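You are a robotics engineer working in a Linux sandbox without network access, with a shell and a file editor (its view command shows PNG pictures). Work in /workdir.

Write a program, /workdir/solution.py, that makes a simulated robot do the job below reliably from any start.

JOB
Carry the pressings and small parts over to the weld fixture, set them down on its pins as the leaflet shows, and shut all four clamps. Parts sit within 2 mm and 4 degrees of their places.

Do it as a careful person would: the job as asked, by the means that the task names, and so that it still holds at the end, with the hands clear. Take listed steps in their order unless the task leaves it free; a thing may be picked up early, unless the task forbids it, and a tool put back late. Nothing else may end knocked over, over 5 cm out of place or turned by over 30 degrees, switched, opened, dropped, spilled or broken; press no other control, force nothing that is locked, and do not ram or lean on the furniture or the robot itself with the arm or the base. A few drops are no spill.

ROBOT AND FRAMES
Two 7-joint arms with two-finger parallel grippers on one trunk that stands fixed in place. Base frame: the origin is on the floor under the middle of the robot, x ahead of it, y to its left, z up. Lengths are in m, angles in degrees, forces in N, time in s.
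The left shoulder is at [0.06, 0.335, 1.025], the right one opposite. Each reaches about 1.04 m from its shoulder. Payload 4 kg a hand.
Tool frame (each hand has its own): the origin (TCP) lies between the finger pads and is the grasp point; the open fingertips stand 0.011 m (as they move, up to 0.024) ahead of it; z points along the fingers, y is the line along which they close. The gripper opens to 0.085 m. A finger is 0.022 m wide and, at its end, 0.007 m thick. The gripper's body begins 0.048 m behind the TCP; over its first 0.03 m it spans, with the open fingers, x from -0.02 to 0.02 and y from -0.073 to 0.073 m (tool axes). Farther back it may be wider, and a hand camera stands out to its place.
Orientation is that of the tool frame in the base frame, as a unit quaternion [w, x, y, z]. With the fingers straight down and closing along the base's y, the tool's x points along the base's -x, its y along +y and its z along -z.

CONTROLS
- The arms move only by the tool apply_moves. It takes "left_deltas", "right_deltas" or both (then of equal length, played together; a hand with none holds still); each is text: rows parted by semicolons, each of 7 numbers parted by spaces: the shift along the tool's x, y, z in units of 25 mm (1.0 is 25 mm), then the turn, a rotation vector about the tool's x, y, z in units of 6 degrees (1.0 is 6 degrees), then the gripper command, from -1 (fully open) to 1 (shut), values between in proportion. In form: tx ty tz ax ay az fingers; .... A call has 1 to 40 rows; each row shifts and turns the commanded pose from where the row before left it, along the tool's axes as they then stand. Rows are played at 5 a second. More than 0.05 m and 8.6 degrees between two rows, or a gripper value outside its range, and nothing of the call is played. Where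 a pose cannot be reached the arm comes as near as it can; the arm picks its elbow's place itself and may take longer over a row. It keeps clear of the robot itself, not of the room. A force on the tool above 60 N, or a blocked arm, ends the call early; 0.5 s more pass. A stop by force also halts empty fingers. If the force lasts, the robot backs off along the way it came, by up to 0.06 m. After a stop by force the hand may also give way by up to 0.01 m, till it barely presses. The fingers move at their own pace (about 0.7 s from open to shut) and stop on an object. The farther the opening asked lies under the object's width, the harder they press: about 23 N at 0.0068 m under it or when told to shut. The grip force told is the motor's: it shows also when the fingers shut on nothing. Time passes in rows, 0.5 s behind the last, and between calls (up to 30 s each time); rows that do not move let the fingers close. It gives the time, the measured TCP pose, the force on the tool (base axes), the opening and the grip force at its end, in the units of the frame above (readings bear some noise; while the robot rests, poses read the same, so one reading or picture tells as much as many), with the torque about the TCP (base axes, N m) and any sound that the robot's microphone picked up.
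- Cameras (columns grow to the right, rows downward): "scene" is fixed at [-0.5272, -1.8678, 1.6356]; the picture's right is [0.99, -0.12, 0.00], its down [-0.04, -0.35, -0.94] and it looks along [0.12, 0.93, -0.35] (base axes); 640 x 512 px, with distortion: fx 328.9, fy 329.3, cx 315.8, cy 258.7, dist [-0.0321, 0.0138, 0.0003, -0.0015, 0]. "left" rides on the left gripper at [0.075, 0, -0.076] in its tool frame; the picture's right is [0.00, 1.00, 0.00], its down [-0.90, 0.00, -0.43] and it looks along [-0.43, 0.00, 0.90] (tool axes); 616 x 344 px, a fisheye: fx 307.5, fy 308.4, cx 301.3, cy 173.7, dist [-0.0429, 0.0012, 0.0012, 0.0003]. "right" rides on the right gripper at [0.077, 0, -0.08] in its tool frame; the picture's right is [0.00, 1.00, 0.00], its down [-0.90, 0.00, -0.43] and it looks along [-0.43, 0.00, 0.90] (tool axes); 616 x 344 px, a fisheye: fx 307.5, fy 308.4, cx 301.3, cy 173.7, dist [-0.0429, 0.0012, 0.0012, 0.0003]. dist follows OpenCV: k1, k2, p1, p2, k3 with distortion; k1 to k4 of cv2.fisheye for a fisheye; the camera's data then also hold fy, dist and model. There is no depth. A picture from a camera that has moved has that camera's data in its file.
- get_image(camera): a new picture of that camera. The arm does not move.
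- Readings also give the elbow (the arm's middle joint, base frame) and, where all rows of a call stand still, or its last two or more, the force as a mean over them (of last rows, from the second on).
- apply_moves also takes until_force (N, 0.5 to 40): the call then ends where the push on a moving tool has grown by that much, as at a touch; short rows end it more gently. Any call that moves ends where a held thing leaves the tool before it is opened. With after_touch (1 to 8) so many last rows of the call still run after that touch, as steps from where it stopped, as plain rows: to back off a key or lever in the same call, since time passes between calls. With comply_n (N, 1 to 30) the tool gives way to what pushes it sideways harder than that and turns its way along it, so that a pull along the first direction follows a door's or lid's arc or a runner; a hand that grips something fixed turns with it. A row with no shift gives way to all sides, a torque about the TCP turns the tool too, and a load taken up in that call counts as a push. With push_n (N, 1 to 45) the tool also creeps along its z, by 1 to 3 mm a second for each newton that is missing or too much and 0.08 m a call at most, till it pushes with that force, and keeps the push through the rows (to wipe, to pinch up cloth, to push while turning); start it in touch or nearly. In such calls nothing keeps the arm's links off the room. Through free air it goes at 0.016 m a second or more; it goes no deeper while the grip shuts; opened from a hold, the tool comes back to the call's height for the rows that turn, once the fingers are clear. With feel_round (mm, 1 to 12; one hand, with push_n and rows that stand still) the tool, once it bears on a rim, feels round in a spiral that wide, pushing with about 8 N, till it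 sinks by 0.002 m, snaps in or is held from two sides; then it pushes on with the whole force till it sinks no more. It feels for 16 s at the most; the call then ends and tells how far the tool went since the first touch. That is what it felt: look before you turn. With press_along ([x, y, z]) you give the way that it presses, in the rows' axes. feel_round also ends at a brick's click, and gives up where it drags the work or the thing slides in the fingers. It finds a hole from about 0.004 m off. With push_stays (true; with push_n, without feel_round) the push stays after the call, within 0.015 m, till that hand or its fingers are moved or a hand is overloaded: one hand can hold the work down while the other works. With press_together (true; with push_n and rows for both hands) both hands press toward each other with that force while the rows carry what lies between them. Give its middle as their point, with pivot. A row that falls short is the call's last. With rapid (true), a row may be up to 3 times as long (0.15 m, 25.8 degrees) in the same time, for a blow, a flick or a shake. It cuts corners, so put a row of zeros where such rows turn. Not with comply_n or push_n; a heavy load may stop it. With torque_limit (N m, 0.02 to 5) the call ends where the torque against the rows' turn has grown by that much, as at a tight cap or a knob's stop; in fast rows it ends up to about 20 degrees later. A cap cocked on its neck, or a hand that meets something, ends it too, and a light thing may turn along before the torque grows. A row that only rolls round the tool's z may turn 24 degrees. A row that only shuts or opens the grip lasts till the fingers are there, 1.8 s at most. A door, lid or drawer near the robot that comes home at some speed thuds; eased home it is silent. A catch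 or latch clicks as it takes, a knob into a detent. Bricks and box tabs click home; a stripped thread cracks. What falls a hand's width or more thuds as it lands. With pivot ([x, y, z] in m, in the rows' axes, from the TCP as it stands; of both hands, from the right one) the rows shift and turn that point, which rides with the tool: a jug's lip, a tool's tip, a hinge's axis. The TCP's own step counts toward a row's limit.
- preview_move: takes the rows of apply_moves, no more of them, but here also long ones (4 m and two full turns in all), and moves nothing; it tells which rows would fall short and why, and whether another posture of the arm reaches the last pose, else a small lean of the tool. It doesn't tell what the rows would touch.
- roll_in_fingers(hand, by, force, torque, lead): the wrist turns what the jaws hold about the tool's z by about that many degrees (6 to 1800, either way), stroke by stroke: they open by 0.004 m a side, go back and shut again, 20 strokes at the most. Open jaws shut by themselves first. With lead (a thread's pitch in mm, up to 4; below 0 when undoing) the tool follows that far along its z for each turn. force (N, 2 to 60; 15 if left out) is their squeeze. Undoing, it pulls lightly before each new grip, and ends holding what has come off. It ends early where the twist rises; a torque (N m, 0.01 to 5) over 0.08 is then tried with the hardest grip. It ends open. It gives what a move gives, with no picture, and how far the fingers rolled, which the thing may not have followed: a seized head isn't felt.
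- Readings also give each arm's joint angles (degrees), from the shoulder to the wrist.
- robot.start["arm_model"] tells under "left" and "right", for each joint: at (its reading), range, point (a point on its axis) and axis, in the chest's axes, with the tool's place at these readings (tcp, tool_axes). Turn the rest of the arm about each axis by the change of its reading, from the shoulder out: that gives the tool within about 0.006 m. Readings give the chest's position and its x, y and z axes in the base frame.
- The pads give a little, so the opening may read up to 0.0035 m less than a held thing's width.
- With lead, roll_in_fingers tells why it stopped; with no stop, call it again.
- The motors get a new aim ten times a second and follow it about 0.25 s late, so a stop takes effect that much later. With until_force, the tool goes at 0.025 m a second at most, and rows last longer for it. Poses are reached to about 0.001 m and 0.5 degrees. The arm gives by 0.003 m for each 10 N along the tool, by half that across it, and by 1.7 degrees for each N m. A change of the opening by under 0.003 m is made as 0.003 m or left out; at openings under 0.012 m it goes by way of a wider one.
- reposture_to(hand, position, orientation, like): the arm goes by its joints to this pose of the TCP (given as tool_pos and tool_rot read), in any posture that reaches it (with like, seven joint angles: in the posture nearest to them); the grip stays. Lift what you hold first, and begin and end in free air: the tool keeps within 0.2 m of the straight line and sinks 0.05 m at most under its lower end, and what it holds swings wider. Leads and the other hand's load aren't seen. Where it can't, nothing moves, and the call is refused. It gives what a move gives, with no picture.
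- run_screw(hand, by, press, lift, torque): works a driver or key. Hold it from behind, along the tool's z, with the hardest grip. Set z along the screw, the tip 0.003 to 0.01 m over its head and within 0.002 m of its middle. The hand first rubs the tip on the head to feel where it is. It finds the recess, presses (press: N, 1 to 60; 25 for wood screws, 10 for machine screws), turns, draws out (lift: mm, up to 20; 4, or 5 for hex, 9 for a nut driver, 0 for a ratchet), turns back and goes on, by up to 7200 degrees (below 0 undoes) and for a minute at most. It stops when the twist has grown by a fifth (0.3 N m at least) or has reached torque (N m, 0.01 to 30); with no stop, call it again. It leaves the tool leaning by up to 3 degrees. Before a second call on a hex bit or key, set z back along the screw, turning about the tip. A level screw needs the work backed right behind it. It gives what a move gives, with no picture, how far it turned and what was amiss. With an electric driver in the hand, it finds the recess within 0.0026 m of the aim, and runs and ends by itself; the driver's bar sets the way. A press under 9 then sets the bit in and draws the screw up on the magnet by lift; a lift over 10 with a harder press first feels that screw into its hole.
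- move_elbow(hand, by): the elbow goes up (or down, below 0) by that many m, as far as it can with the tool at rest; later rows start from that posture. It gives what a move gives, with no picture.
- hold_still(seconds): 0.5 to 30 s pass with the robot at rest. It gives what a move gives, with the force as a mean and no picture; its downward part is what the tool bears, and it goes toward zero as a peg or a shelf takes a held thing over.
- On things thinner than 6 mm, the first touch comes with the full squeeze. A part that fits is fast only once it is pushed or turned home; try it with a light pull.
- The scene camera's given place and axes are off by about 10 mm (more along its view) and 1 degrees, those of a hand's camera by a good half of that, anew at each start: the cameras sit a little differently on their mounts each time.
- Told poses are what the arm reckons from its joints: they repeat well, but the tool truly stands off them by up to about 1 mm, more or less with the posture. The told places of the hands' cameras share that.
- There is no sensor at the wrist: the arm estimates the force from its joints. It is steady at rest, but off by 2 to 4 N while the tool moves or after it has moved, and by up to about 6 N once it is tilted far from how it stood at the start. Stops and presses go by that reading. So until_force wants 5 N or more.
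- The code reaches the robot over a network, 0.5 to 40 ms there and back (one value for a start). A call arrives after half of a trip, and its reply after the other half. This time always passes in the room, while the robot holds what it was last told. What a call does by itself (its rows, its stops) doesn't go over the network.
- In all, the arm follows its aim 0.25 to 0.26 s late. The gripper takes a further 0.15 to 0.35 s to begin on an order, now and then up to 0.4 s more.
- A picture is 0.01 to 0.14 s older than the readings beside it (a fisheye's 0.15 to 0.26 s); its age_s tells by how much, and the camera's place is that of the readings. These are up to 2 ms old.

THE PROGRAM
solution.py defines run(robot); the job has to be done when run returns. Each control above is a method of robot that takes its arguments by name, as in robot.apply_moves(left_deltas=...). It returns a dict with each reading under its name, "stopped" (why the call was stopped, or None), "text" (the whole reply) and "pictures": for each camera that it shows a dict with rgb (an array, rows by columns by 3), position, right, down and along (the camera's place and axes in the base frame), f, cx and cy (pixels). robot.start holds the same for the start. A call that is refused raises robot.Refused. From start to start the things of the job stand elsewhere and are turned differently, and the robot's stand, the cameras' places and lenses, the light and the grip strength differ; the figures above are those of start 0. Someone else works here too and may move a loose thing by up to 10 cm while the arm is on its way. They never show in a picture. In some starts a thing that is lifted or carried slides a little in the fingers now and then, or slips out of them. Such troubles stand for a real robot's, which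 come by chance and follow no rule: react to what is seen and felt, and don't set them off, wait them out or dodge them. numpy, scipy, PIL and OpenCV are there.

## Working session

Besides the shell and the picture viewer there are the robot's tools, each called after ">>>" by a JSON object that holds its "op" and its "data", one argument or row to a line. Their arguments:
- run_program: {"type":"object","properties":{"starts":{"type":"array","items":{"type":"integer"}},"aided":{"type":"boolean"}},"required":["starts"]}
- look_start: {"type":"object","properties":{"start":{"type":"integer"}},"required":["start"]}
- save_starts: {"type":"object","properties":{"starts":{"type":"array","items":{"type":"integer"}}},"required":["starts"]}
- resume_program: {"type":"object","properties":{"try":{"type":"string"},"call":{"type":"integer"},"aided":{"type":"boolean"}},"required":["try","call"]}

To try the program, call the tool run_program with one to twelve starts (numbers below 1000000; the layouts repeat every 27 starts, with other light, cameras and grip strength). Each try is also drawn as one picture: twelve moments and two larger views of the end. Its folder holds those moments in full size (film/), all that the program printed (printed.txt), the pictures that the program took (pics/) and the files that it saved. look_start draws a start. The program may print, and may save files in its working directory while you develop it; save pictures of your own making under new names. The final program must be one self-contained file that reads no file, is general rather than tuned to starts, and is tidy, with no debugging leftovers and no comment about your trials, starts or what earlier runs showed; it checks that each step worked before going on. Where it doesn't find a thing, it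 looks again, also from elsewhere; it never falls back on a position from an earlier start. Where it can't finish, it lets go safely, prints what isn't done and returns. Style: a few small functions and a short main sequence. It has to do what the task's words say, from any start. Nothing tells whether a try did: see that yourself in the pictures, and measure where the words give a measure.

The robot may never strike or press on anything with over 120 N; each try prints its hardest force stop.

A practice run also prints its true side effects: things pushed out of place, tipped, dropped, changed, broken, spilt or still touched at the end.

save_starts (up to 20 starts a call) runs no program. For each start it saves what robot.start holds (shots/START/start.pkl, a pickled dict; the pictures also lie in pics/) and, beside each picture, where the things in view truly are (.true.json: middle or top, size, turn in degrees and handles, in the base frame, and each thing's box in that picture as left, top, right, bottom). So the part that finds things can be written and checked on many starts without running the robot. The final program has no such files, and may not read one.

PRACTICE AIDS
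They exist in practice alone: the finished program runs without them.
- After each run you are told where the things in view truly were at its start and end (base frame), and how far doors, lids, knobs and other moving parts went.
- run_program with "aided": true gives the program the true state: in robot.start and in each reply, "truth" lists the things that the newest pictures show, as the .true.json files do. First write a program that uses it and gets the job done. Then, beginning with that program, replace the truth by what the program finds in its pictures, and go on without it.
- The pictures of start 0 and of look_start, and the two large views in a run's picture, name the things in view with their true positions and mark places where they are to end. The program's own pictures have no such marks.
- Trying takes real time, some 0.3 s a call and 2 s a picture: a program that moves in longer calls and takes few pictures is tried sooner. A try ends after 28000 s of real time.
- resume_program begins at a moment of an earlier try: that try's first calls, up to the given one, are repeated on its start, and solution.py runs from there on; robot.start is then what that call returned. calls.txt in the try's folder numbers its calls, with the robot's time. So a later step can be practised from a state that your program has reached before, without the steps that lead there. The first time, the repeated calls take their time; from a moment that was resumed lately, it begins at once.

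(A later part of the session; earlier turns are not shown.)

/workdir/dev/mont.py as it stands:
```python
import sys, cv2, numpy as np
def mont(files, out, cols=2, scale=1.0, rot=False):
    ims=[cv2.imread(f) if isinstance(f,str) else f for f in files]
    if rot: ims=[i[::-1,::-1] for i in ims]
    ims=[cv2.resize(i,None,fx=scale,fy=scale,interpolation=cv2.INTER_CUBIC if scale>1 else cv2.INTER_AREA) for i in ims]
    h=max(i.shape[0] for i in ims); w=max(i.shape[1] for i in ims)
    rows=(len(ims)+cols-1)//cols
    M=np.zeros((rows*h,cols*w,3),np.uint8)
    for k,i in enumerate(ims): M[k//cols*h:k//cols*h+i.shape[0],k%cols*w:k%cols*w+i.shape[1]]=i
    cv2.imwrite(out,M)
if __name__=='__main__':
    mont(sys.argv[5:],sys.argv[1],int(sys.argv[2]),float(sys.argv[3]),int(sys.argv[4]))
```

```bash
cd /workdir && cat src/50_plans.py src/60_bench.py
```

```text
# ---------------------------------------------------------------- planning

TRAVEL = BENCH + 170
NONE = np.inf, None
Plan = namedtuple('Plan', 'arm grip hold start approach lift goal lower retreat')


def best_of(trial, options):
    """The cheapest of the options (cost, *arguments), as (cost, result); trial gives their further cost and result."""
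    best = NONE
    for cost, *arguments in sorted(options, key=lambda option: option[0]):
        if cost > best[0] - .5:
            break
        more, result = trial(*arguments)
        best = (cost + more, result) if cost + more < best[0] else best
    return best


class Room:
    """What stands in a hand's way: things as (shape, pose), the bench, and the leaflet's slope as a frame."""

    def __init__(self, things, slope):
        points = np.vstack([put(pose, shape.skin) for shape, pose in things])
        self.tree, self.slope = cKDTree(points, balanced_tree=False), inv(slope)

    def gap(self, balls, poses):
        centres = np.array([put(pose, balls[:, :3]) for pose in poses])
        gaps = np.minimum(centres[..., 2] - BENCH, put(self.slope, centres)[..., 2])
        for group in (balls[:, 3] < 12, balls[:, 3] >= 12):
            near = self.tree.query(centres[:, group], distance_upper_bound=balls[group, 3].max(initial=0) + 7)[0]
            gaps[:, group] = np.minimum(gaps[:, group], near)
        return (gaps - balls[:, 3]).min()

    def risk(self, balls, poses):
        gap = self.gap(balls, poses)
        return max(0, 6 - gap) ** 2 / 3 if gap > -1 else np.inf

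    def brush(self, points, poses):
        """A cost for a load's points that come nearer to something than they were at first."""
        gaps = self.tree.query(np.array([put(pose, points) for pose in poses]), distance_upper_bound=6)[0].min(1)
        return max(0, min(gaps[0], 5) - gaps.min()) ** 2 * 1.5

    def is_free(self, shape, pose):
        return np.isinf(self.tree.query(put(pose, shape.points), distance_upper_bound=28)[0]).all()


def hold_of(grip, bearing, tilt):
    """The tool's pose in a part's frame, with the pads' patch of contact centred on the grip."""
    t, depth = np.radians(max(tilt, 1)), (grip.top - grip.low) / 2
    middle = (min(depth / np.tan(t), 22 / np.cos(t) - depth * np.tan(t)) - depth * np.tan(t)) / 2
    corner = shift(grip.x, 0, grip.low) @ turn(z=bearing) @ shift(x=-middle)
    return corner @ lean(0, tilt) @ shift(11, 0, -fingertip(grip.width))


def rolled(arm, tool, pivot, limit, margin=8.):
    """The tool's pose, rolled about a point as little as the arm's reach needs, or None."""
    axis = np.cross(tool[:3, 1], (0, 0, 1))
    for angle in sorted(np.arange(-int(limit), int(limit) + 1), key=abs):
        pose = shift(*pivot) @ turn(*axis * angle) @ shift(*-pivot) @ tool
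        if arm.reaches(pose, margin):
            return pose
    return None


def rise(arm, tool, pivot, offset, roll):
    """The way from a tool pose by an offset, up to a pause (over the pins, if on them) and on to the travel height."""
    height = pivot[2] + offset[2]
    pause = max(height + 15, BENCH + PIN_TIP + 11) if pivot[2] > BENCH + 35 else height + 45
    moves = [shift(*offset) @ shift(z=z - height) for z in (height, pause, TRAVEL)]
    way = [rolled(arm, move @ tool, put(move, pivot), roll * more) for move, more in zip(moves, (1, 1.3, 1.6))]
    return None if any(pose is None for pose in way) else [tool] + way


def way_out(room, arm, tool, pivot, opening, offsets, roll, load=None):
    """The best way up from a tool pose for a hand, and for a load given as points in the tool frame."""
    def trial(offset):
        way = rise(arm, tool, pivot, offset, roll)
        if way is None:
            return NONE
        path = path_through(way, 8)
        risk = room.risk(hand_balls(opening), path)
        if load is not None and risk < np.inf:
            risk += room.brush(load, [tool] + path_through(way, 4))
        return risk, way
    risk = room.risk(hand_balls(opening), [tool])
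    more, way = best_of(trial, offsets) if risk < np.inf else NONE
    return max(risk, more), way


def finger_offsets(tool):
    """(cost, offset) of the ways by which open fingers leave a part: up, back along the fingers, or low and back."""
    back = np.cross(tool[:3, 1], (0, 0, 1))
    return [(0, np.zeros(3)), (1, -55 * tool[:3, 2]), (3, 45 * back + (0, 0, 12))]


def load_offsets(tool):
    aside = [(3 + far / 30, put(turn(z=a), (far, 0, 8))) for far in (25, 50, 90) for a in range(0, 360, 45)]
    return finger_offsets(tool) + aside


def stations(arm, kind, poses, hold, drops):
    """(cost, part pose, tool pose, drop) for each like pose of a part that an arm reaches with a hold."""
    for pose in (p @ turn(z=a) for p in poses for a in range(0, 360, kind.period)):
        level = pose @ hold
        if arm.strain(level) < np.inf and level[2, 2] < -.3:
            for drop in drops:
                tool = rolled(arm, shift(z=drop) @ level, pose[:3, 3] + (0, 0, drop), kind.roll)
                if tool is not None:
                    yield arm.strain(tool) + np.linalg.norm(between(tool, level)[3:]) + drop / 2, pose, tool


def plan_move(room, arms, kind, start, goals):
    """The best way to bring a part from its pose to one of the goals in one grip, as (cost, Plan)."""
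    def trial(arm, grip, hold):
        def pick(pose, tool):
            cost, approach = way_out(room, arm, tool, pose[:3, 3], grip.wide, finger_offsets(tool), kind.roll)
            if approach is None:
                return NONE
            load = put(inv(tool) @ pose, kind.shape.points[::2])
            more, lift = way_out(room, arm, tool, pose[:3, 3], grip.width, load_offsets(tool), kind.roll, load)
            return max(cost, more), (pose, approach, lift)

        def place(pose, tool):
            cost, lower = way_out(room, arm, tool, pose[:3, 3], grip.width, finger_offsets(tool)[:1], kind.roll)
            if lower is None:
                return NONE
            more, retreat = way_out(room, arm, tool, pose[:3, 3], grip.wide, finger_offsets(tool), kind.roll)
            return max(cost, more), (pose, lower, retreat)

        picks = list(stations(arm, kind, [start], hold, [0]))
        cost, placed = best_of(place, stations(arm, kind, goals, hold, (0, 3, 6, 9))) if picks else NONE
        more, picked = best_of(pick, picks) if cost < np.inf else NONE
        return (cost + more, Plan(arm, grip, hold, *picked, *placed)) if picked else NONE

    return best_of(trial, [(abs(tilt - 20) / 10 + 2 * k + arm.parked, arm, grip, hold_of(grip, bearing, tilt))
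                           for arm in arms for k, grip in enumerate(kind.grips) for bearing in grip.bearings
                           for tilt in (0, 10, 20, 28, 36, 44, 50) + (57, 64) * (len(kind.seats) > 1)])


def plan_clamp(room, arms, hinge, angle):
    """The best (arm, approach, swing, retreat) to take a lever by its handle's sides and raise it."""
    def trial(arm, facing, first, last):
        swing = [shift(*put(hinge @ turn(y=-a), (0, 0, 68))) @ lean(heading(hinge[:3, 0]) + 90 - 90 * facing, facing * tilt)
                 @ shift(z=12 - fingertip(17)) for a, tilt in np.linspace((angle, first), (-1, last), 13)]
        strain = max(arm.strain(pose) if arm.reaches(pose, 8) else np.inf for pose in swing)
        if strain == np.inf:
            return NONE
        (cost, approach), (more, retreat) = (
            way_out(room, arm, pose, put(pose, (0, 0, 25)) - (0, 0, 10), 36, finger_offsets(pose), 0) for pose in (swing[0], swing[-1]))
        return strain + max(cost, more, room.risk(hand_balls(17), swing)), (arm, approach, swing, retreat)

    return best_of(trial, [((60 - first + last) / 10 + arm.parked, arm, facing, first, last) for arm in arms
                           for facing in SIDES for first in range(-10, 61, 10) for last in range(max(first - 60, -50), first + 1, 10)
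                           if min(facing * first, facing * last) >= -10])[1]


# ---------------------------------------------------------------- what stands on the bench

SPOTS = [(-130, 430), (50, 450), (60, 230), (-130, 220), (-130, 0), (-130, -220), (60, -230), (50, -450), (-130, -430)]


class Unfinished(Exception):
    pass


class Part:
    def __init__(self, kind):
        self.kind, self.pose, self.seat, self.last_seen = kind, None, None, None

    def lose(self):
        self.pose, self.last_seen = None, self.pose[:3, 3]


def levelled(pose):
    """A pose that lies about level on the bench or on a rack, made exactly so."""
    for z in (BENCH, BENCH + RACK_TOP):
        if tilt_of(pose) < 2 and abs(pose[2, 3] - z) < 4:
            return shift(*pose[:2, 3], z) @ turn(z=heading(pose[:3, 0]))
    return pose


def paint_search(views, frame, half, yaws):
    return Ground(views, warm_patches, frame, half, 3, 270).search(paint_template, yaws, 1, 0)[0]


class Bench:
    """The fixture, its levers and the parts as last seen, and the arms that work on them."""

    def __init__(self, robot):
        readings = dict(robot.start)
        self.all_arms = [Arm(robot, name, readings) for name in ('left', 'right')]
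        self.arms, self.fixture = self.all_arms, None
        self.parts = [Part(kind) for kind in KINDS for _ in kind.seats]
        self.levers = dict.fromkeys(CLAMPS, LEVER_OPEN)

    def things(self, *without):
        """(shape, pose) of all that is known, but for some parts, levers or shapes."""
        things = [(FIXTURE, FIXTURE, self.fixture), (RACKS, RACKS, self.fixture)]
        things += [(clamp, LEVER, self.fixture @ lever_pose(clamp, angle)) for clamp, angle in self.levers.items()]
        things += [(part, part.kind.shape, part.pose) for part in self.parts if part.pose is not None]
        return [(shape, pose) for key, shape, pose in things if key not in without]

    def room(self, without):
        """The leaflet leans back from a line behind the plate, or behind the part that is to be taken."""
        foot = 110.
        if without in self.parts:
            foot = max(foot, put(inv(self.fixture) @ without.pose, without.kind.shape.corners)[:, 0].max() + 10)
        return Room(self.things(without), self.fixture @ shift(x=foot) @ turn(y=-54))

    def use(self, arm):
        """Parks all arms but one, or all for None."""
        for other in self.all_arms:
            if other is arm:
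                other.parked = False
            elif not other.parked:
                other.park()

    def nearest_arm(self, point):
        return min(self.arms, key=lambda arm: np.linalg.norm(point - arm.shoulder))

    def look_at(self, point, distance=290, arm=None, **how):
        """A list of one view of a point, or of none if it is out of reach."""
        arm = arm or self.nearest_arm(point)
        pose = arm.viewpoint(point, distance, **how)
        if pose is None:
            return []
        self.use(arm)
        arm.asked = 85.
        arm.sweep(pose)
        return [arm.look()]

    def calibrate(self, arm, first):
        """Solves the fixture's pose together with the mount of an arm's camera. Gives the views."""
        views = []
        for swings in ((0, -40, 40), (-20, 20), (-55, 55)):
            for swing in swings:
                views += self.look_at(put(self.fixture, (0, 0, 40)), 280, arm, swing=swing, roll=.9 * swing, least_tilt=35)
            arm.mount[:] = 0
            pose = paint_search(views, self.fixture, (60, 60), np.arange(-8, 8.1, 1))[1]
            for seen, reaches in ((views, (14, 12, 10, 8, 6, 5, 4, 3)), (views + [first], (6, 4, 3, 2, 2))):
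                pose, agreed = fit(FIXTURE, pose, seen, (8, 8, 0, 0, 0, 2), self.things(FIXTURE), reaches,
                                   mount_slack=(6, 6, 10, .7, .7, .7))
            if agreed > .45:
                for _ in range(2):
                    fit(OPEN_PADS, shift(), [view.of_hand() for view in views], (0,) * 6, mount_slack=(20, 20, 30, 0, 0, 0))
                    pose = fit(FIXTURE, pose, views, (8, 8, 2, 0, 0, 2), self.things(FIXTURE), mount_slack=(0, 0, 0, .7, .7, .7))[0]
                self.fixture = pose
                return views
        raise Unfinished('the fixture was not found')

    def explore(self):
        """Finds the fixture, calibrates the hand cameras on it and looks for the parts."""
        first = {arm: arm.look() for arm in self.arms}
        self.fixture = paint_search(list(first.values()), shift(550, 0, BENCH), (450, 850), np.arange(-90, 91, 2.5))[1]
        self.use(None)
        spots = [put(self.fixture, (x, y, 10)) for x, y in SPOTS]
        self.arms = [arm for arm in self.arms if any(self.nearest_arm(spot) is arm for spot in spots)]
        views = []
        for arm in self.arms[::-1]:
            views += self.calibrate(arm, first[arm])
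            views += [view for spot in spots[::-arm.side] if self.nearest_arm(spot) is arm for view in self.look_at(spot)]
        self.search(views, self.parts)

    def refit(self, part, pose, views, slack):
        """A part's pose and agreement from the views that show it best."""
        shape, covers = part.kind.shape, self.things(part)
        points = put(pose, shape.skin[::len(shape.skin) // 150])
        shown = [view.shows(points, covers) for view in views]
        worth = np.array([len(k) ** 2 / np.linalg.norm(view.pose[:3, 3] - pose[:3, 3]) ** 3 * (len(k) > len(points) / 5)
                          for view, k in zip(views, shown)])
        if not worth.any():
            return pose, np.nan
        first = worth.argmax()
        best = [k for k in np.argsort(-worth) if views[k].mount is views[first].mount and worth[k] > worth[first] / 4][:3]
        pose, agreed = fit(shape, pose, [views[k] for k in best], slack, covers)
        if len(best) > 1:
            each = [fit(shape, pose, [views[k]], (1, 1, 0, 0, 0, 0), covers, (3, 2))[1] for k in best]
            agreed = np.average(np.nan_to_num(each), weights=worth[best])
        warm = warmth(views[first].sample(views[first].project(points[shown[first]])[None])).mean()
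        return pose, agreed - .3 * (part.kind.warm and warm < .12)

    def taken(self, pose, part):
        """Whether a part at a pose would lie in something else."""
        points = put(pose, part.kind.shape.points)
        inside = np.any([shape.holds(put(inv(at), points)) for shape, at in self.things(part)], 0)
        return inside.mean() > .15 or any(
            np.linalg.norm(put(other.pose, other.kind.shape.points).mean(0) - points.mean(0)) < 14
            for other in self.parts if other.pose is not None and other.seat is None)

    def search(self, views, parts):
        """Looks in the views for those of the parts whose place isn't known."""
        ground = Ground(views, edge_directions, self.fixture @ shift(x=-20), (220, 580), 2, 170)
        for part in (part for part in parts if part.pose is None):
            kind, best = part.kind, (.42, None)
            size = np.ptp(kind.shape.corners, axis=0).max()
            slack = (5, 5, 8, 5, 5, 5) if len(kind.lies) > 1 else (5, 5, 0, 0, 0, 5)
            for lie in kind.lies:
                yaws = np.arange(0, kind.period, min(15, 600 / size))
                for score, guess in ground.search(edge_template(kind.shape, lie), yaws, 3 if size > 100 else 14, 15):
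                    if score > best[0] - .2 and not self.taken(guess @ lie, part):
                        for mistaken in (0, 90)[:1 + (kind.shape is BRACKET)]:
                            pose, agreed = self.refit(part, guess @ lie @ turn(z=mistaken), views, slack)
                            best = ((score + agreed) / 2, pose) if (score + agreed) / 2 > best[0] else best
                if best[0] > .55:
                    break
            part.pose, part.merit = best[1] if best[1] is None else levelled(best[1]), best[0]

    def seek(self, part):
        """Looks for a part: where it was last, then all over the bench, then from other sides."""
        spots = [put(self.fixture, (x, y, 10)) for x, y in SPOTS]
        rounds = [[(spot, swing) for spot in spots] for swing in (0, 45, -45)]
        if part.last_seen is not None:
            rounds.insert(0, [(np.r_[part.last_seen[:2], BENCH + 10], swing) for swing in (-40, 40)])
        views = []
        for looks in rounds:
            views += [view for spot, swing in looks for view in self.look_at(spot, swing=swing, least_tilt=25 + abs(swing) // 4)]
            self.search(views, [part])
            if part.pose is not None:
                return
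        raise Unfinished(f'a {part.kind.name} was not found')

    def fixture_in(self, view):
        """The fixture's pose as one view has it, which is where that hand has to go."""
        pose, agreed = fit(FIXTURE, self.fixture, [view], (2, 2, .3, .1, .1, .3), self.things(FIXTURE), (5, 3, 2, 2))
        return pose if agreed > .3 else self.fixture

    def see_lever(self, clamp, view):
        """Measures a lever's angle by its red handle."""
        hinge, angles = self.fixture_in(view) @ CLAMPS[clamp], np.arange(-5, LEVER_OPEN + 6, 2.5)
        points = np.array([put(hinge @ turn(y=-a), [(x, 0, z) for x in (-5, 0, 5) for z in range(42, 87, 4)]) for a in angles])
        colours = view.sample(view.project(points))
        red = np.clip(1 - 1.6 * colours[..., 1] / (colours[..., 0] + 5), 0, .3).mean(1)
        guess = hinge @ turn(y=-angles[red.argmax()])
        pose, agreed = fit(LEVER, guess, [view], (.3, .3, .3, 0, 10, 0), self.things(clamp))
        if agreed > .3:
            self.levers[clamp] = -between(hinge, pose)[4]
        return agreed > .3
```

```bash
cd /workdir && cat src/70_job.py dev/dbg.py dev/brief.sh dev/mk.sh dev/lib.py
```

```text
# ---------------------------------------------------------------- the job

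ATTEMPTS = 8
LAY_BYS = [(x, s * y) for x, y in ((-165, 0), (-165, 30), (-160, 230), (-160, 290), (-90, 260), (-160, 370), (-160, 450),
                                   (-110, 510), (0, 520), (0, 300)) for s in SIDES]


def choose_plan(bench, part, seat):
    """A plan to the seat, or, where no good grip leads there, to a free place from which to take the part anew."""
    room, kind = bench.room(part), part.kind
    cost, plan = plan_move(room, bench.arms, kind, part.pose, [bench.fixture @ kind.seats[seat]])
    if cost > 18:
        places = [bench.fixture @ shift(x, y) @ turn(z=yaw) for x, y in LAY_BYS for yaw in range(0, min(kind.period, 180), 90)]
        places = [place for place in places if room.is_free(kind.shape, place) and np.linalg.norm(place - part.pose) > 60
                  and put(inv(bench.fixture) @ place, kind.shape.corners)[:, 0].min() > BENCH_EDGE + 20]
        detour, other = plan_move(room, bench.arms, kind, part.pose, places)
        if detour + 14 < cost:
            return other, None
    return plan, seat


def close_in(bench, part, plan):
    """Comes down over a part and measures it. Gives the plan set to it, or None if the part isn't where it was."""
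    arm, part.pose = plan.arm, plan.start
    slack = np.r_[4, 4, [.2 * (tilt_of(part.pose) > 1)] * 3, 5 * (part.kind.period > 15)]
    bench.use(arm)
    arm.asked = 85.
    for k, move in ((3, arm.sweep), (2, arm.go)):
        pose, agreed = bench.refit(part, part.pose, [arm.look()], slack) if move(plan.approach[k]) else (None, 0)
        if agreed < .22:
            arm.climb(plan.approach)
            return part.lose()
        fix, part.pose, arm.asked = pose @ inv(part.pose), pose, plan.grip.wide
        plan = plan._replace(start=pose, approach=[fix @ p for p in plan.approach], lift=[fix @ p for p in plan.lift])
    return plan


def see_in_hand(part, plan, view):
    """A carried part's pose in the tool frame, or None. It can have slid and tipped only between the pads."""
    arm, best = plan.arm, (.15, None)
    hold = inv(plan.start) @ plan.lift[0]
    unslid = arm.tool @ inv(hold)
    grasp = unslid @ shift(*put(hold, (0, 0, 15))) @ turn(z=heading(hold[:3, 1]) - 90)
    for sag in (0, 5, 10):
        pose, agreed = fit(part.kind.shape, shift(z=-sag) @ unslid, [view], (.5, .4, .7, 0, .5, 3 * (part.kind.period == 60)),
                           reaches=(12, 9, 6, 4, 3, 2), about=grasp)
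        best = (agreed, pose) if agreed > best[0] + .1 else best
        if best[0] > .5:
            break
    return None if best[1] is None or not arm.holds(plan.grip.width) else inv(arm.tool) @ best[1]


def pick_up(part, plan):
    """Takes a part and lifts it to the travel height. Gives its pose in the tool frame, or None."""
    arm = plan.arm
    if arm.feel(*plan.approach[2::-1]):
        arm.grip(0)
        if arm.holds(plan.grip.width) and arm.feel(*plan.lift[1:3], force=20) and arm.go(plan.lift[3]):
            held = see_in_hand(part, plan, arm.look())
            if held is not None:
                return held
    return put_back(part, plan)


def put_back(part, plan):
    """Sets down what the hand may hold where it was taken, and draws the hand up."""
    arm = plan.arm
    if arm.holds(plan.grip.width):
        arm.feel(*[pose for pose in plan.lift[::-1] if pose[2, 3] < arm.tool[2, 3] - 1])
    arm.grip(plan.grip.wide)
    arm.climb(plan.approach)
    part.lose()


def lower(bench, part, plan, held):
    """Lines a held part up over its goal and lowers it. Gives the goal as that hand's camera has it, or None."""
    arm, fix = plan.arm, shift()

    def tool_at(k, aside=0.):
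        pose = shift(*aside * np.cross(arm.tool[:3, 1], (0, 0, 1))) @ fix @ plan.lower[k] @ inv(plan.hold)
        tool = rolled(arm, pose @ inv(held), pose[:3, 3], part.kind.roll + 3, 0)
        return pose @ inv(held) if tool is None else tool

    for aside in (0, 0, 2.5, -2.5):
        for k, move in ((3, arm.sweep), (2, arm.go), (2, arm.go)):
            view = arm.look() if move(tool_at(k)) else None
            held = view and see_in_hand(part, plan, view)
            if held is None:
                return None
            part.pose = arm.tool @ held
            fix = bench.fixture_in(view) @ inv(bench.fixture)
            if k == 2 and np.linalg.norm(between(arm.tool, tool_at(2)) / (1, 1, 1, .7, .7, .7)) < 2:
                break
        arm.feel(tool_at(2, aside), tool_at(0, aside))
        if arm.tool[2, 3] < tool_at(0)[2, 3] + 15 or not arm.feel(tool_at(2, aside), force=25) and not arm.holds(plan.grip.width):
            return fix @ plan.goal
    return None


def let_go(bench, part, plan, goal):
    """Opens the hand, draws it up and tells whether the part sits at its goal."""
    arm = plan.arm
    arm.grip(plan.grip.wide)
    way = [shift(*(arm.tool - plan.retreat[0])[:3, 3]) @ pose for pose in plan.retreat]
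    arm.go(*way[1:3])
    views = [arm.look()]
    arm.climb(plan.retreat)
    for swing in (35, -35, None):
        pose, agreed = bench.refit(part, goal, views, (.3, .3, .6, .3, .3, .5))
        miss = between(goal, pose)
        if agreed > .25 and np.hypot(*miss[:2]) < 2.5 and abs(miss[2]) < 4 and np.hypot(*miss[3:5]) < 5:
            part.pose = plan.goal
            return True
        views = bench.look_at(goal[:3, 3], 220, arm, swing=swing, least_tilt=50) if swing else []
    part.pose = plan.goal
    return bool(part.lose())


def carry(bench, part, plan):
    """One try at bringing a part to a plan's goal. It ends with the hand empty and clear."""
    plan = close_in(bench, part, plan)
    held = plan and pick_up(part, plan)
    if held is None:
        return False
    arm, goal = plan.arm, lower(bench, part, plan, held)
    if goal is not None:
        return let_go(bench, part, plan, goal)
    part.pose = arm.tool @ held
    arm.climb([shift(z=max(0, TRAVEL - part.pose[2, 3])) @ arm.tool])
    if arm.holds(plan.grip.width) and arm.sweep(plan.lift[3]):
        part.pose = plan.start
        return bool(put_back(part, plan))
    return bool(part.lose())


def assemble(bench, kind):
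    """Sets the parts of a kind down on their seats."""
    parts = [part for part in bench.parts if part.kind is kind]
    for _ in range(ATTEMPTS * len(parts)):
        loose = [part for part in parts if part.seat is None]
        for part in loose:
            if part.pose is None:
                bench.seek(part)
        part = max(loose, key=lambda part: put(inv(bench.fixture), part.pose[:3, 3])[1])
        plan, seat = choose_plan(bench, part, min(set(range(len(parts))) - {part.seat for part in parts}))
        if plan is None:
            raise Unfinished(f'no grip was found for a {kind.name}')
        if carry(bench, part, plan):
            part.seat = seat
        if all(part.seat is not None for part in parts):
            return
    raise Unfinished(f'a {kind.name} could not be set down')


def shut(bench, clamp):
    """Takes a clamp's lever by its handle, raises it until it stands upright, and looks at it."""
    for _ in range(4):
        angle = bench.levers[clamp]
        plan = plan_clamp(bench.room(clamp), bench.arms, bench.fixture @ CLAMPS[clamp], angle)
        if plan is None:
            break
        arm, approach, swing, retreat = plan
        bench.use(arm)
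        arm.asked = 85.
        view = arm.look() if arm.sweep(approach[3]) else None
        if view is None or bench.see_lever(clamp, view) and abs(bench.levers[clamp] - angle) > 10:
            continue
        fix, arm.asked = bench.fixture_in(view) @ inv(bench.fixture), 36.
        if arm.go(fix @ approach[2]) and arm.feel(fix @ approach[1], fix @ approach[0]):
            arm.grip(0)
            arm.feel(*(fix @ pose for pose in swing[1:]), force=35)
        arm.grip(36.)
        arm.climb([fix @ pose for pose in retreat] if np.linalg.norm(arm.tool - swing[-1]) < 15 else
                  [shift(z=z) @ arm.tool for z in (TRAVEL + 30 - arm.tool[2, 3],)])
        arm.grip(85.)
        if bench.see_lever(clamp, arm.look()) and bench.levers[clamp] < 4:
            return
    raise Unfinished(f'the {clamp} clamp could not be shut')


def run(robot):
    bench = Bench(robot)
    try:
        bench.explore()
        for kind in KINDS:
            assemble(bench, kind)
        for clamp in CLAMPS:
            shut(bench, clamp)
    except Unfinished as reason:
        left = [part.kind.name for part in bench.parts if part.seat is None]
        left += [f'{clamp} clamp' for clamp, angle in bench.levers.items() if angle > 4]
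        print(f'Stopped, as {reason}. Not done: {", ".join(left)}.')
    bench.use(None)


# ---- development tracing (not part of the final program)
import pickle as _pickle, time as _time, sys as _sys
np.set_printoptions(precision=2, suppress=True, linewidth=200, legacy='1.25')
_T0 = _time.time(); _SHOTS = []; _CLOCK = [0]; _B = []; _LOG = open('trace.txt', 'w')
def _say(*a): print('[%5.1f %4d]' % (_CLOCK[0], _time.time() - _T0), *a, file=_LOG, flush=True)
def _who(n=2):
    f = _sys._getframe(n); out = []
    while f and len(out) < 2:
        if not f.f_code.co_name.startswith(('_', '<')) and f.f_code.co_name not in ('go', 'feel', 'play'): out.append(f.f_code.co_name)
        f = f.f_back
    return '<'.join(out)
def _loc(p):
    if not _B or _B[0].fixture is None: return p[:3, 3].round(1)
    q = inv(_B[0].fixture) @ p; return '%s yaw %.1f tilt %.1f' % (q[:3, 3].round(1), heading(q[:3, 0]), tilt_of(q))
_init = Bench.__init__
def _binit(self, robot): _init(self, robot); _B[:] = [self]
Bench.__init__ = _binit
_NOW = [None]; _K = {'black cross member': 'cross member', 'black floor pressing': 'floor pressing', 'coppered weld nut': 'weld nut', 'gold crush tube': 'crush tube', 'silver reinforcement channel': 'channel', 'silver seat bracket': 'seat bracket'}
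def _true(t):
    if not t or _NOW[0] is None: return ''
    t = t['things'] if isinstance(t, dict) else t
    return 'TRUE ' + '; '.join('%s yaw %s tilt %s' % (put(inv(_B[0].fixture), np.array(x['centre']) * 1000).round(1), x.get('yaw'), x.get('tilt')) for x in t if _K.get(x['name']) == _NOW[0])
def _look(self):
    self.readings.update(self.robot.hold_still(seconds=.5))
    self.aim = self.tool; _r = self.robot.get_image(camera=self.name)
    pic = dict(_r['pictures'][self.name]); pic['truth'] = _r.get('truth'); v = View(pic, self.mount, self.tool, self.opening)
    pic['cam'] = self.name; pic['tag'] = _who(); pic['mount'] = self.mount.copy()
    pic['read'] = {k: x for k, x in self.readings.items() if k not in ('pictures', 'text', 'truth', 'arm_model')}
    if _B: pic['state'] = dict(fixture=_B[0].fixture, levers=dict(_B[0].levers), parts=[(p.kind.name, p.pose, p.seat) for p in _B[0].parts])
    pic['rgb'] = cv2.imencode('.png', pic['rgb'])[1]
    v.number = len(_SHOTS); _SHOTS.append(0)
    with open('shots.pkl', 'ab') as f: _pickle.dump(pic, f)
    _say('look #%d' % v.number, self.name, pic['tag'], _true(pic['truth'])); return v
Arm.look = _look
_play = Arm.play
def _dplay(self, poses, **o):
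    ok = _play(self, poses, **o); _CLOCK[0] = self.readings['clock']
    _say('  move', _who(), len(poses), o or '', '' if ok else 'FAIL %s' % str(self.readings['stopped'])[:90], 'err', between(poses[-1], self.tool).round(1), 'F', self.read('contact_force'), 'w %.1f' % self.opening, 'at', put(inv(_B[0].fixture), self.tool[:3, 3]).round() if _B[0].fixture is not None else '', 'q', self.read('joint angles').round().astype(int),
         'SOUND ' + str(self.readings.get('sound')) if self.readings.get('sound') else '')
    return ok
Arm.play = _dplay
_rep = Arm.reposture
def _drep(self, pose):
    ok = _rep(self, pose); _CLOCK[0] = self.readings['clock']; _say('  reposture', self.name, _who(), ok, self.read('joint angles').round().astype(int)); return ok
Arm.reposture = _drep
_fit = fit; _FITS = open('fits.pkl', 'wb')
_NAMES = {id(globals()[n]): n for n in ('OPEN_PADS', 'FIXTURE', 'LEVER', 'FLOOR', 'CHANNEL', 'TUBE', 'CROSS', 'BRACKET', 'NUT')}
def fit(shape, pose, views, *a, **k):
    out, q = _fit(shape, pose, views, *a, **k); who = _who()
    if 'search' not in who:
        _say('    fit', _NAMES[id(shape)], who, 'q %.2f' % q, 'moved', between(pose, out).round(1), _loc(out), views[0].mount if 'mount_slack' in k else '')
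        _pickle.dump((_NAMES[id(shape)], who, [v.number for v in views], pose, out, q), _FITS); _FITS.flush()
    return out, q
_search = Bench.search
def _dsearch(self, views, parts, *a, **k):
    todo = [p for p in parts if p.pose is None]; _search(self, views, parts, *a, **k)
    for p in todo: _say('found', p.kind.name, None if p.pose is None else _loc(p.pose), round(getattr(p, 'merit', 0), 2))
Bench.search = _dsearch
_plan = plan_move
def plan_move(room, arms, kind, start, goals, *a, **k):
    c, p = _plan(room, arms, kind, start, goals, *a, **k); _NOW[0] = kind.name
    _say('PLAN', kind.name, _loc(start), 'cost %.1f' % c, *(() if p is None else (p.arm.name, 'w', p.grip.width, 'tilt %.0f' % (180 - tilt_of(p.hold)), 'twist %.0f %.0f' % (p.arm.twist(p.lift[0]), p.arm.twist(p.lower[0])),
         'to', _loc(p.lower[0] @ inv(p.hold)), 'out', (p.approach[1] - p.approach[0])[:3, 3].round(), (p.lift[1] - p.lift[0])[:3, 3].round())))
    return c, p
_print = print
def print(*a, **k):
    if 'file' not in k: _print('>>>', *a, file=_LOG, flush=True)
    _print(*a, **k)
#!/bin/bash
# brief.sh run : the trace without routine lines
grep -v "fit FIXTURE" runs/$1/trace.txt | sed -E 's/ q \[[^]]*\]//; s/stopped in row ([0-9]+) .*force on the tool changed.* err/TOUCH row \1 err/; s/\{.until_force.: ([0-9]+)\}/uf\1/; s/^\[ *([0-9.]+) +[0-9]+\]/\1/; s/<(carry|assemble|run)//; s/  +/ /g; s/\[ /[/g; s/ \]/]/g'
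#!/bin/bash
# mk.sh piece... : builds solution.py from src and the given dev pieces
cd /workdir; cat src/*.py "$@" > solution.py; python3 -m py_compile solution.py; date +%T
"""loads the src pieces into one namespace, for offline work"""
import glob, pickle, json, sys, os
sys.path.insert(0,'/workdir/dev')
from mont import mont
for f in sorted(glob.glob('/workdir/src/*.py')): exec(compile(open(f).read(), f, 'exec'))
def tool_of(read, h):
    T = shift(*np.array(read[h + '_tool_pos']) * 1000); q = read[h + '_tool_rot']
    T[:3, :3] = Rotation.from_quat([*q[1:], q[0]]).as_matrix(); return T
def unpickle(path):
    out = []
    with open(path, 'rb') as f:
        while True:
            try: x = pickle.load(f)
            except EOFError: return out
            out += x if isinstance(x, list) else [x]
def load_views(run, mounts=None):
    shots = unpickle(f'/workdir/runs/{run}/shots.pkl'); out = []
    mounts = mounts or {p['cam']: p['mount'] for p in shots}
    for p in shots:
        if p['rgb'].ndim < 3: p['rgb'] = cv2.imdecode(p['rgb'], 1)
        v = View(p, mounts[p['cam']], tool_of(p['read'], p['cam']), p['read'][p['cam'] + '_width'] * 1000)
        v.truth = p.get('truth'); v.cam = p['cam']; v.tag = p['tag']; v.read = p['read']; v.state = p.get('state'); v.number = len(out); out.append(v)
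    return out
def draw(view, items, sc=2, crop=None, covers=(), size=None):
    im = cv2.resize(np.ascontiguousarray(view.rgb[..., ::-1]), None, fx=sc, fy=sc, interpolation=cv2.INTER_CUBIC)
    for k, (shape, pose) in enumerate(items):
        i = shape.outline(put(inv(pose), view.pose[:3, 3])); P = put(pose, shape.points[i])
        if len(P): P = P[view.shows(P, covers)]
        for u in (view.project(P) + .5) * sc - .5:
            cv2.circle(im, tuple((u * 16).astype(int)), 14, [(0, 255, 0), (255, 0, 255), (255, 255, 0)][k % 3], -1, cv2.LINE_AA, 4)
    if crop is not None:
        u, v = ((view.project(np.array(crop[0], float)) + .5) * sc).astype(int); s = int(crop[1] * sc)
        u = np.clip(u, 0, im.shape[1]); v = np.clip(v, 0, im.shape[0])
        im = np.pad(im, ((s, s), (s, s), (0, 0)))[v:v + 2 * s, u:u + 2 * s]
    return im

def truth(s):
    th = {}
    for f in glob.glob(f'/workdir/shots/{s % 27}/pics/*.true.json'):
        for t in json.load(open(f))['things']: th[(t['name'], tuple(t['centre']))] = t
    L = {t['name']: np.array(t['pivot']) * 1000 for t in th.values() if 'lever' in t['name']}
    a, b = L['left front clamp lever'], L['right front clamp lever']
    yaw = round((heading(a - b) - 90) / 45) * 45
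    F = shift(*((a + b) / 2)[:2], 740) @ turn(z=yaw) @ shift(x=79)
    parts = []
    for t in th.values():
        k = {'black cross member': 'cross member', 'black floor pressing': 'floor pressing', 'coppered weld nut': 'weld nut', 'gold crush tube': 'crush tube', 'silver reinforcement channel': 'channel', 'silver seat bracket': 'seat bracket'}.get(t['name'])
        if k: parts.append((k, shift(*np.array(t['centre']) * 1000) @ turn(z=t['yaw'] + 90) @ shift(x=-6.1 * (k == 'floor pressing'), z=-t['size'][2] * 500)))
    return F, parts
def start_views(s):
    d = pickle.load(open(f'/workdir/shots/{s}/start.pkl', 'rb'))
    return [View(d['pictures'][h], np.zeros(6), tool_of(d, h), 85.) for h in ('left', 'right')]
import time
np.set_printoptions(precision=2, suppress=True, linewidth=200)
def calibrated(run, s):
    mounts={'left':np.zeros(6),'right':np.zeros(6)}
    V=load_views(run,mounts); FT,parts=truth(s); Fs=[]
    for h in ('left','right'):
        W=[v for v in V if v.cam==h and v.tag=='cal']
        if not W: continue
        F0=Ground(W,warm_patches,FT,(40,40),2,270).search(paint_template,np.arange(-5,5.1,1),1,40)[0][1]
        T,q=fit(FIXTURE,F0,W,[8,8,0,0,0,2],reaches=(14,12,10,8,6,5,4,3,2,2),mount_slack=[6,6,10,.7,.7,.7]); Fs.append(T)
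    return V,Fs[0],parts
def ortho(V,F,half=(350,650),cell=1.,z=0,x0=50):
    g=np.stack(np.meshgrid(np.arange(half[0],-half[0],-cell)+x0,np.arange(half[1],-half[1],-cell),indexing='ij'),-1)
    P=put(F,np.dstack([g,np.full(g.shape[:2],z)])); best=np.zeros(g.shape[:2]); im=np.zeros(g.shape[:2]+(3,),np.uint8)
    for v in V:
        px=v.project(P); s=v.pose[:3,3]-P; w=(s[...,2]/(s**2).sum(2))*v.sample(px,v.clear); m=w>best; best[m]=w[m]; im[m]=v.sample(px,v.rgb)[m][:,::-1]
    for x in range(-300,401,100): cv2.putText(im,f'-{x}-',(int(half[1]/cell),int((half[0]+x0-x)/cell)+4),0,.4,(0,0,255))
    for y in range(-600,601,100): cv2.putText(im,f'|{y}',(int((half[1]-y)/cell),int((half[0]+x0-150)/cell)),0,.4,(255,0,0))
    return im

class FakeRobot:
    start = pickle.load(open('/workdir/shots/0/start.pkl', 'rb'))
def bench_at(view):
    b = Bench(FakeRobot); st = view.state; b.fixture = st['fixture']; b.levers = dict(st['levers'])
    for p, (n, pose, seat) in zip(b.parts, st['parts']): p.pose, p.seat = pose, seat
    return b
def show(run, numbers, out='/tmp/m.png', cols=3, sc=1):
    V = load_views(run); fits = unpickle(f'/workdir/runs/{run}/fits.pkl'); ims = []
    for n in numbers:
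        last = {}
        for f in fits:
            if f[2][0] == n and (f[0] not in last or not f[5] < last[f[0]][5]): last[f[0]] = f
        im = draw(V[n], [(globals()[f[0]], f[4]) for f in last.values() if f[0] != 'FIXTURE' or len(last) == 1], sc)
        cv2.putText(im, f'{n} {V[n].tag} ' + ' '.join('%s %.2f' % (f[0], f[5]) for f in last.values()), (4, 14), 0, .45, (0, 255, 255)); ims.append(im)
    mont(ims, out, cols)
```

```bash
cd /workdir && ls runs; for k in 18 24 10 16 11 6; do echo == $k; dev/brief.sh 013_start$k | grep -n -E "FAIL None|left the|slid|SOUND|found|>>>" | cut -c1-220 | tail -n +9 | head -20; done
```

```text
002_start1
004_start0
005_start0
006_start0
007_start0
008_start0
008_start11
008_start3
008_start7
009_start11
010_start2
010_start7
011_start2
011_start7
012_start0
013_start10
013_start11
013_start16
013_start18
013_start24
013_start6
mock10
mock18
mock2
== 18
49:82.1 found weld nut [-70.7 -253.7 0.3] yaw 40.1 tilt 0.0 0.69
136:216.1 found crush tube [-150.9 -83. 0.3] yaw -2.1 tilt 0.0 0.7
== 24
49:86.7 found weld nut [-186.2 -25.9 -0.4] yaw 4.2 tilt 0.0 0.69
99:180.0 found channel [-194.6 -275.7 -0.4] yaw 8.4 tilt 0.0 0.55
126:242.9 found channel [-194.6 -275.6 -0.4] yaw 8.6 tilt 0.0 0.58
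308:491.6 move sweep<lower 31 FAIL None err [-70.6 51.5 -14.2 -11.5 -0. 62.8] F [0.5 -1.9 -1.4] w 49.6 at [51. -146. 200.] 
317:515.4 move sweep<look_at 14 FAIL None err [7.7 -0.1 5.2 -2.1 0.1 2.9] F [0.1 -3.6 -0.5] w 85.3 at [-42. -333. 188.] 
320:524.0 found seat bracket [1.3 -299.5 -0.4] yaw -0.1 tilt 0.0 0.82
385:602.3 move pick_up 5 FAIL stopped in row 5 (right hand): the held thing left the tool; the commanded pose is now the err [-3.4 0.2 10. 0. -0.1 0.1] F [-0.4 -1.8 -0.8] w 0.0 at [-189. -26. 190.] 
392:610.4 found weld nut [-184.5 -24.5 -0.4] yaw 48.4 tilt 0.0 0.48
== 10
49:81.5 found weld nut [-183.4 210. -0.4] yaw 38.3 tilt 0.0 0.72
196:292.3 move pick_up 5 FAIL stopped in row 5 (left hand): the held thing left the tool; the commanded pose is now the err [-6. 0.6 16.4 0.5 -0.1 -0.3] F [-0.8 0.5 -1.8] w 0.0 at [-75. 310. 183.] 
203:300.3 found seat bracket [-40. 255. -0.4] yaw 36.8 tilt 0.0 0.49
217:339.5 found seat bracket [-37.4 252.2 -0.4] yaw 38.0 tilt 0.0 0.55
237:389.4 found seat bracket [-37.3 251.7 -0.4] yaw 36.4 tilt 0.0 0.55
257:439.5 found seat bracket [-37.4 252.2 -0.4] yaw 38.9 tilt 0.0 0.52
277:490.6 found seat bracket [-37.2 251.8 -0.4] yaw 37.0 tilt 0.0 0.57
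297:541.0 found seat bracket [-38.5 250.8 -0.4] yaw 37.6 tilt 0.0 0.56
314:583.5 found seat bracket [-37.8 251.3 -0.4] yaw 37.6 tilt 0.0 0.58
334:633.8 found seat bracket [-37.2 252.4 -0.4] yaw 38.4 tilt 0.0 0.54
354:683.7 found seat bracket [-37.3 251.7 -0.4] yaw 39.1 tilt 0.0 0.55
374:733.5 found seat bracket [-37.6 251.6 -0.4] yaw 35.9 tilt 0.0 0.56
394:785.0 found seat bracket [-38.3 250.7 -0.4] yaw 37.0 tilt 0.0 0.58
414:834.7 found seat bracket [-37.7 251.4 -0.4] yaw 38.3 tilt 0.0 0.56
434:886.7 found seat bracket [-37.5 251. -0.4] yaw 40.5 tilt 0.0 0.54
454:938.3 found seat bracket [-37.8 251.2 -0.4] yaw 37.0 tilt 0.0 0.57
474:990.5 found seat bracket [-38.4 250.8 -0.4] yaw 36.5 tilt 0.0 0.57
488:>>> Stopped, as a seat bracket could not be set down. Not done: seat bracket, seat bracket, weld nut, weld nut, left front clamp, right front clamp, left end clamp, right end clamp.
== 16
39:63.9 found weld nut [-136.9 -103.1 -0.5] yaw 40.4 tilt 0.0 0.65
81:131.8 move pick_up 5 FAIL stopped in row 5 (right hand): the held thing left the tool; the commanded pose is now the err [-1.2 0.1 -0.9 0.1 -0.2 0.1] F [-0.6 0.5 1.] w 0.0 at [-173. -366. 200.] 
88:144.8 found channel [-170.3 -359.4 -0.5] yaw 175.0 tilt 0.0 0.69
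287:374.0 move sweep<close_in 21 FAIL None err [2.9 -23.5 8.8 3.9 -2.1 -1.9] F [-2. -0.1 1.1] w 85.1 at [-154. -47. 193.] 
333:450.1 move shut 24 uf35 FAIL None err [-9.7 0.4 4. -0.3 -1.5 0.2] F [-14.9 10. -2.7] w 17.3 at [-86. -108. 138.] 
335:453.2 move climb<shut 3 FAIL None err [8.2 0.3 -3.9 0.2 1.5 0.1] F [0.5 0.6 -0.7] w 36.0 at [-67. -108. 206.] 
== 11
49:78.7 found weld nut [-147.7 -105.8 -0.1] yaw 29.4 tilt 0.0 0.66
355:582.0 move shut 12 uf35 FAIL None err [7.7 -0.8 5.4 0.2 1. -0.4] F [1.4 7.6 -8.4] w 17.5 at [1. -161. 163.] 
357:585.6 move climb<shut 3 FAIL None err [-7. 0.6 -4.3 -0.2 -0.8 0.5] F [-0.2 -0.6 -0.2] w 36.0 at [3. -175. 209.] 
373:>>> Stopped, as the right end clamp could not be shut. Not done: .
== 6
49:81.0 found weld nut [-153.4 124.1 -0.] yaw 43.5 tilt 0.0 0.54
102:173.8 found channel [-183.6 -219.2 -0.] yaw 20.3 tilt 0.0 0.69
224:343.4 move pick_up 4 FAIL stopped in row 4 (left hand): the held thing left the tool; the commanded pose is now the err [0.9 0. 0.7 0. -0.2 -0.1] F [2.4 -1.2 1.2] w 24.8 at [-54. 302. 207.] 
229:352.5 move sweep<look_at 14 FAIL None err [11. 1.5 7.8 -3.5 -0. 4.8] F [1.3 2. 0.3] w 85.1 at [-28. 212. 188.] 
232:360.7 found seat bracket [-44. 298.1 -0.] yaw 164.5 tilt 0.0 0.8
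```

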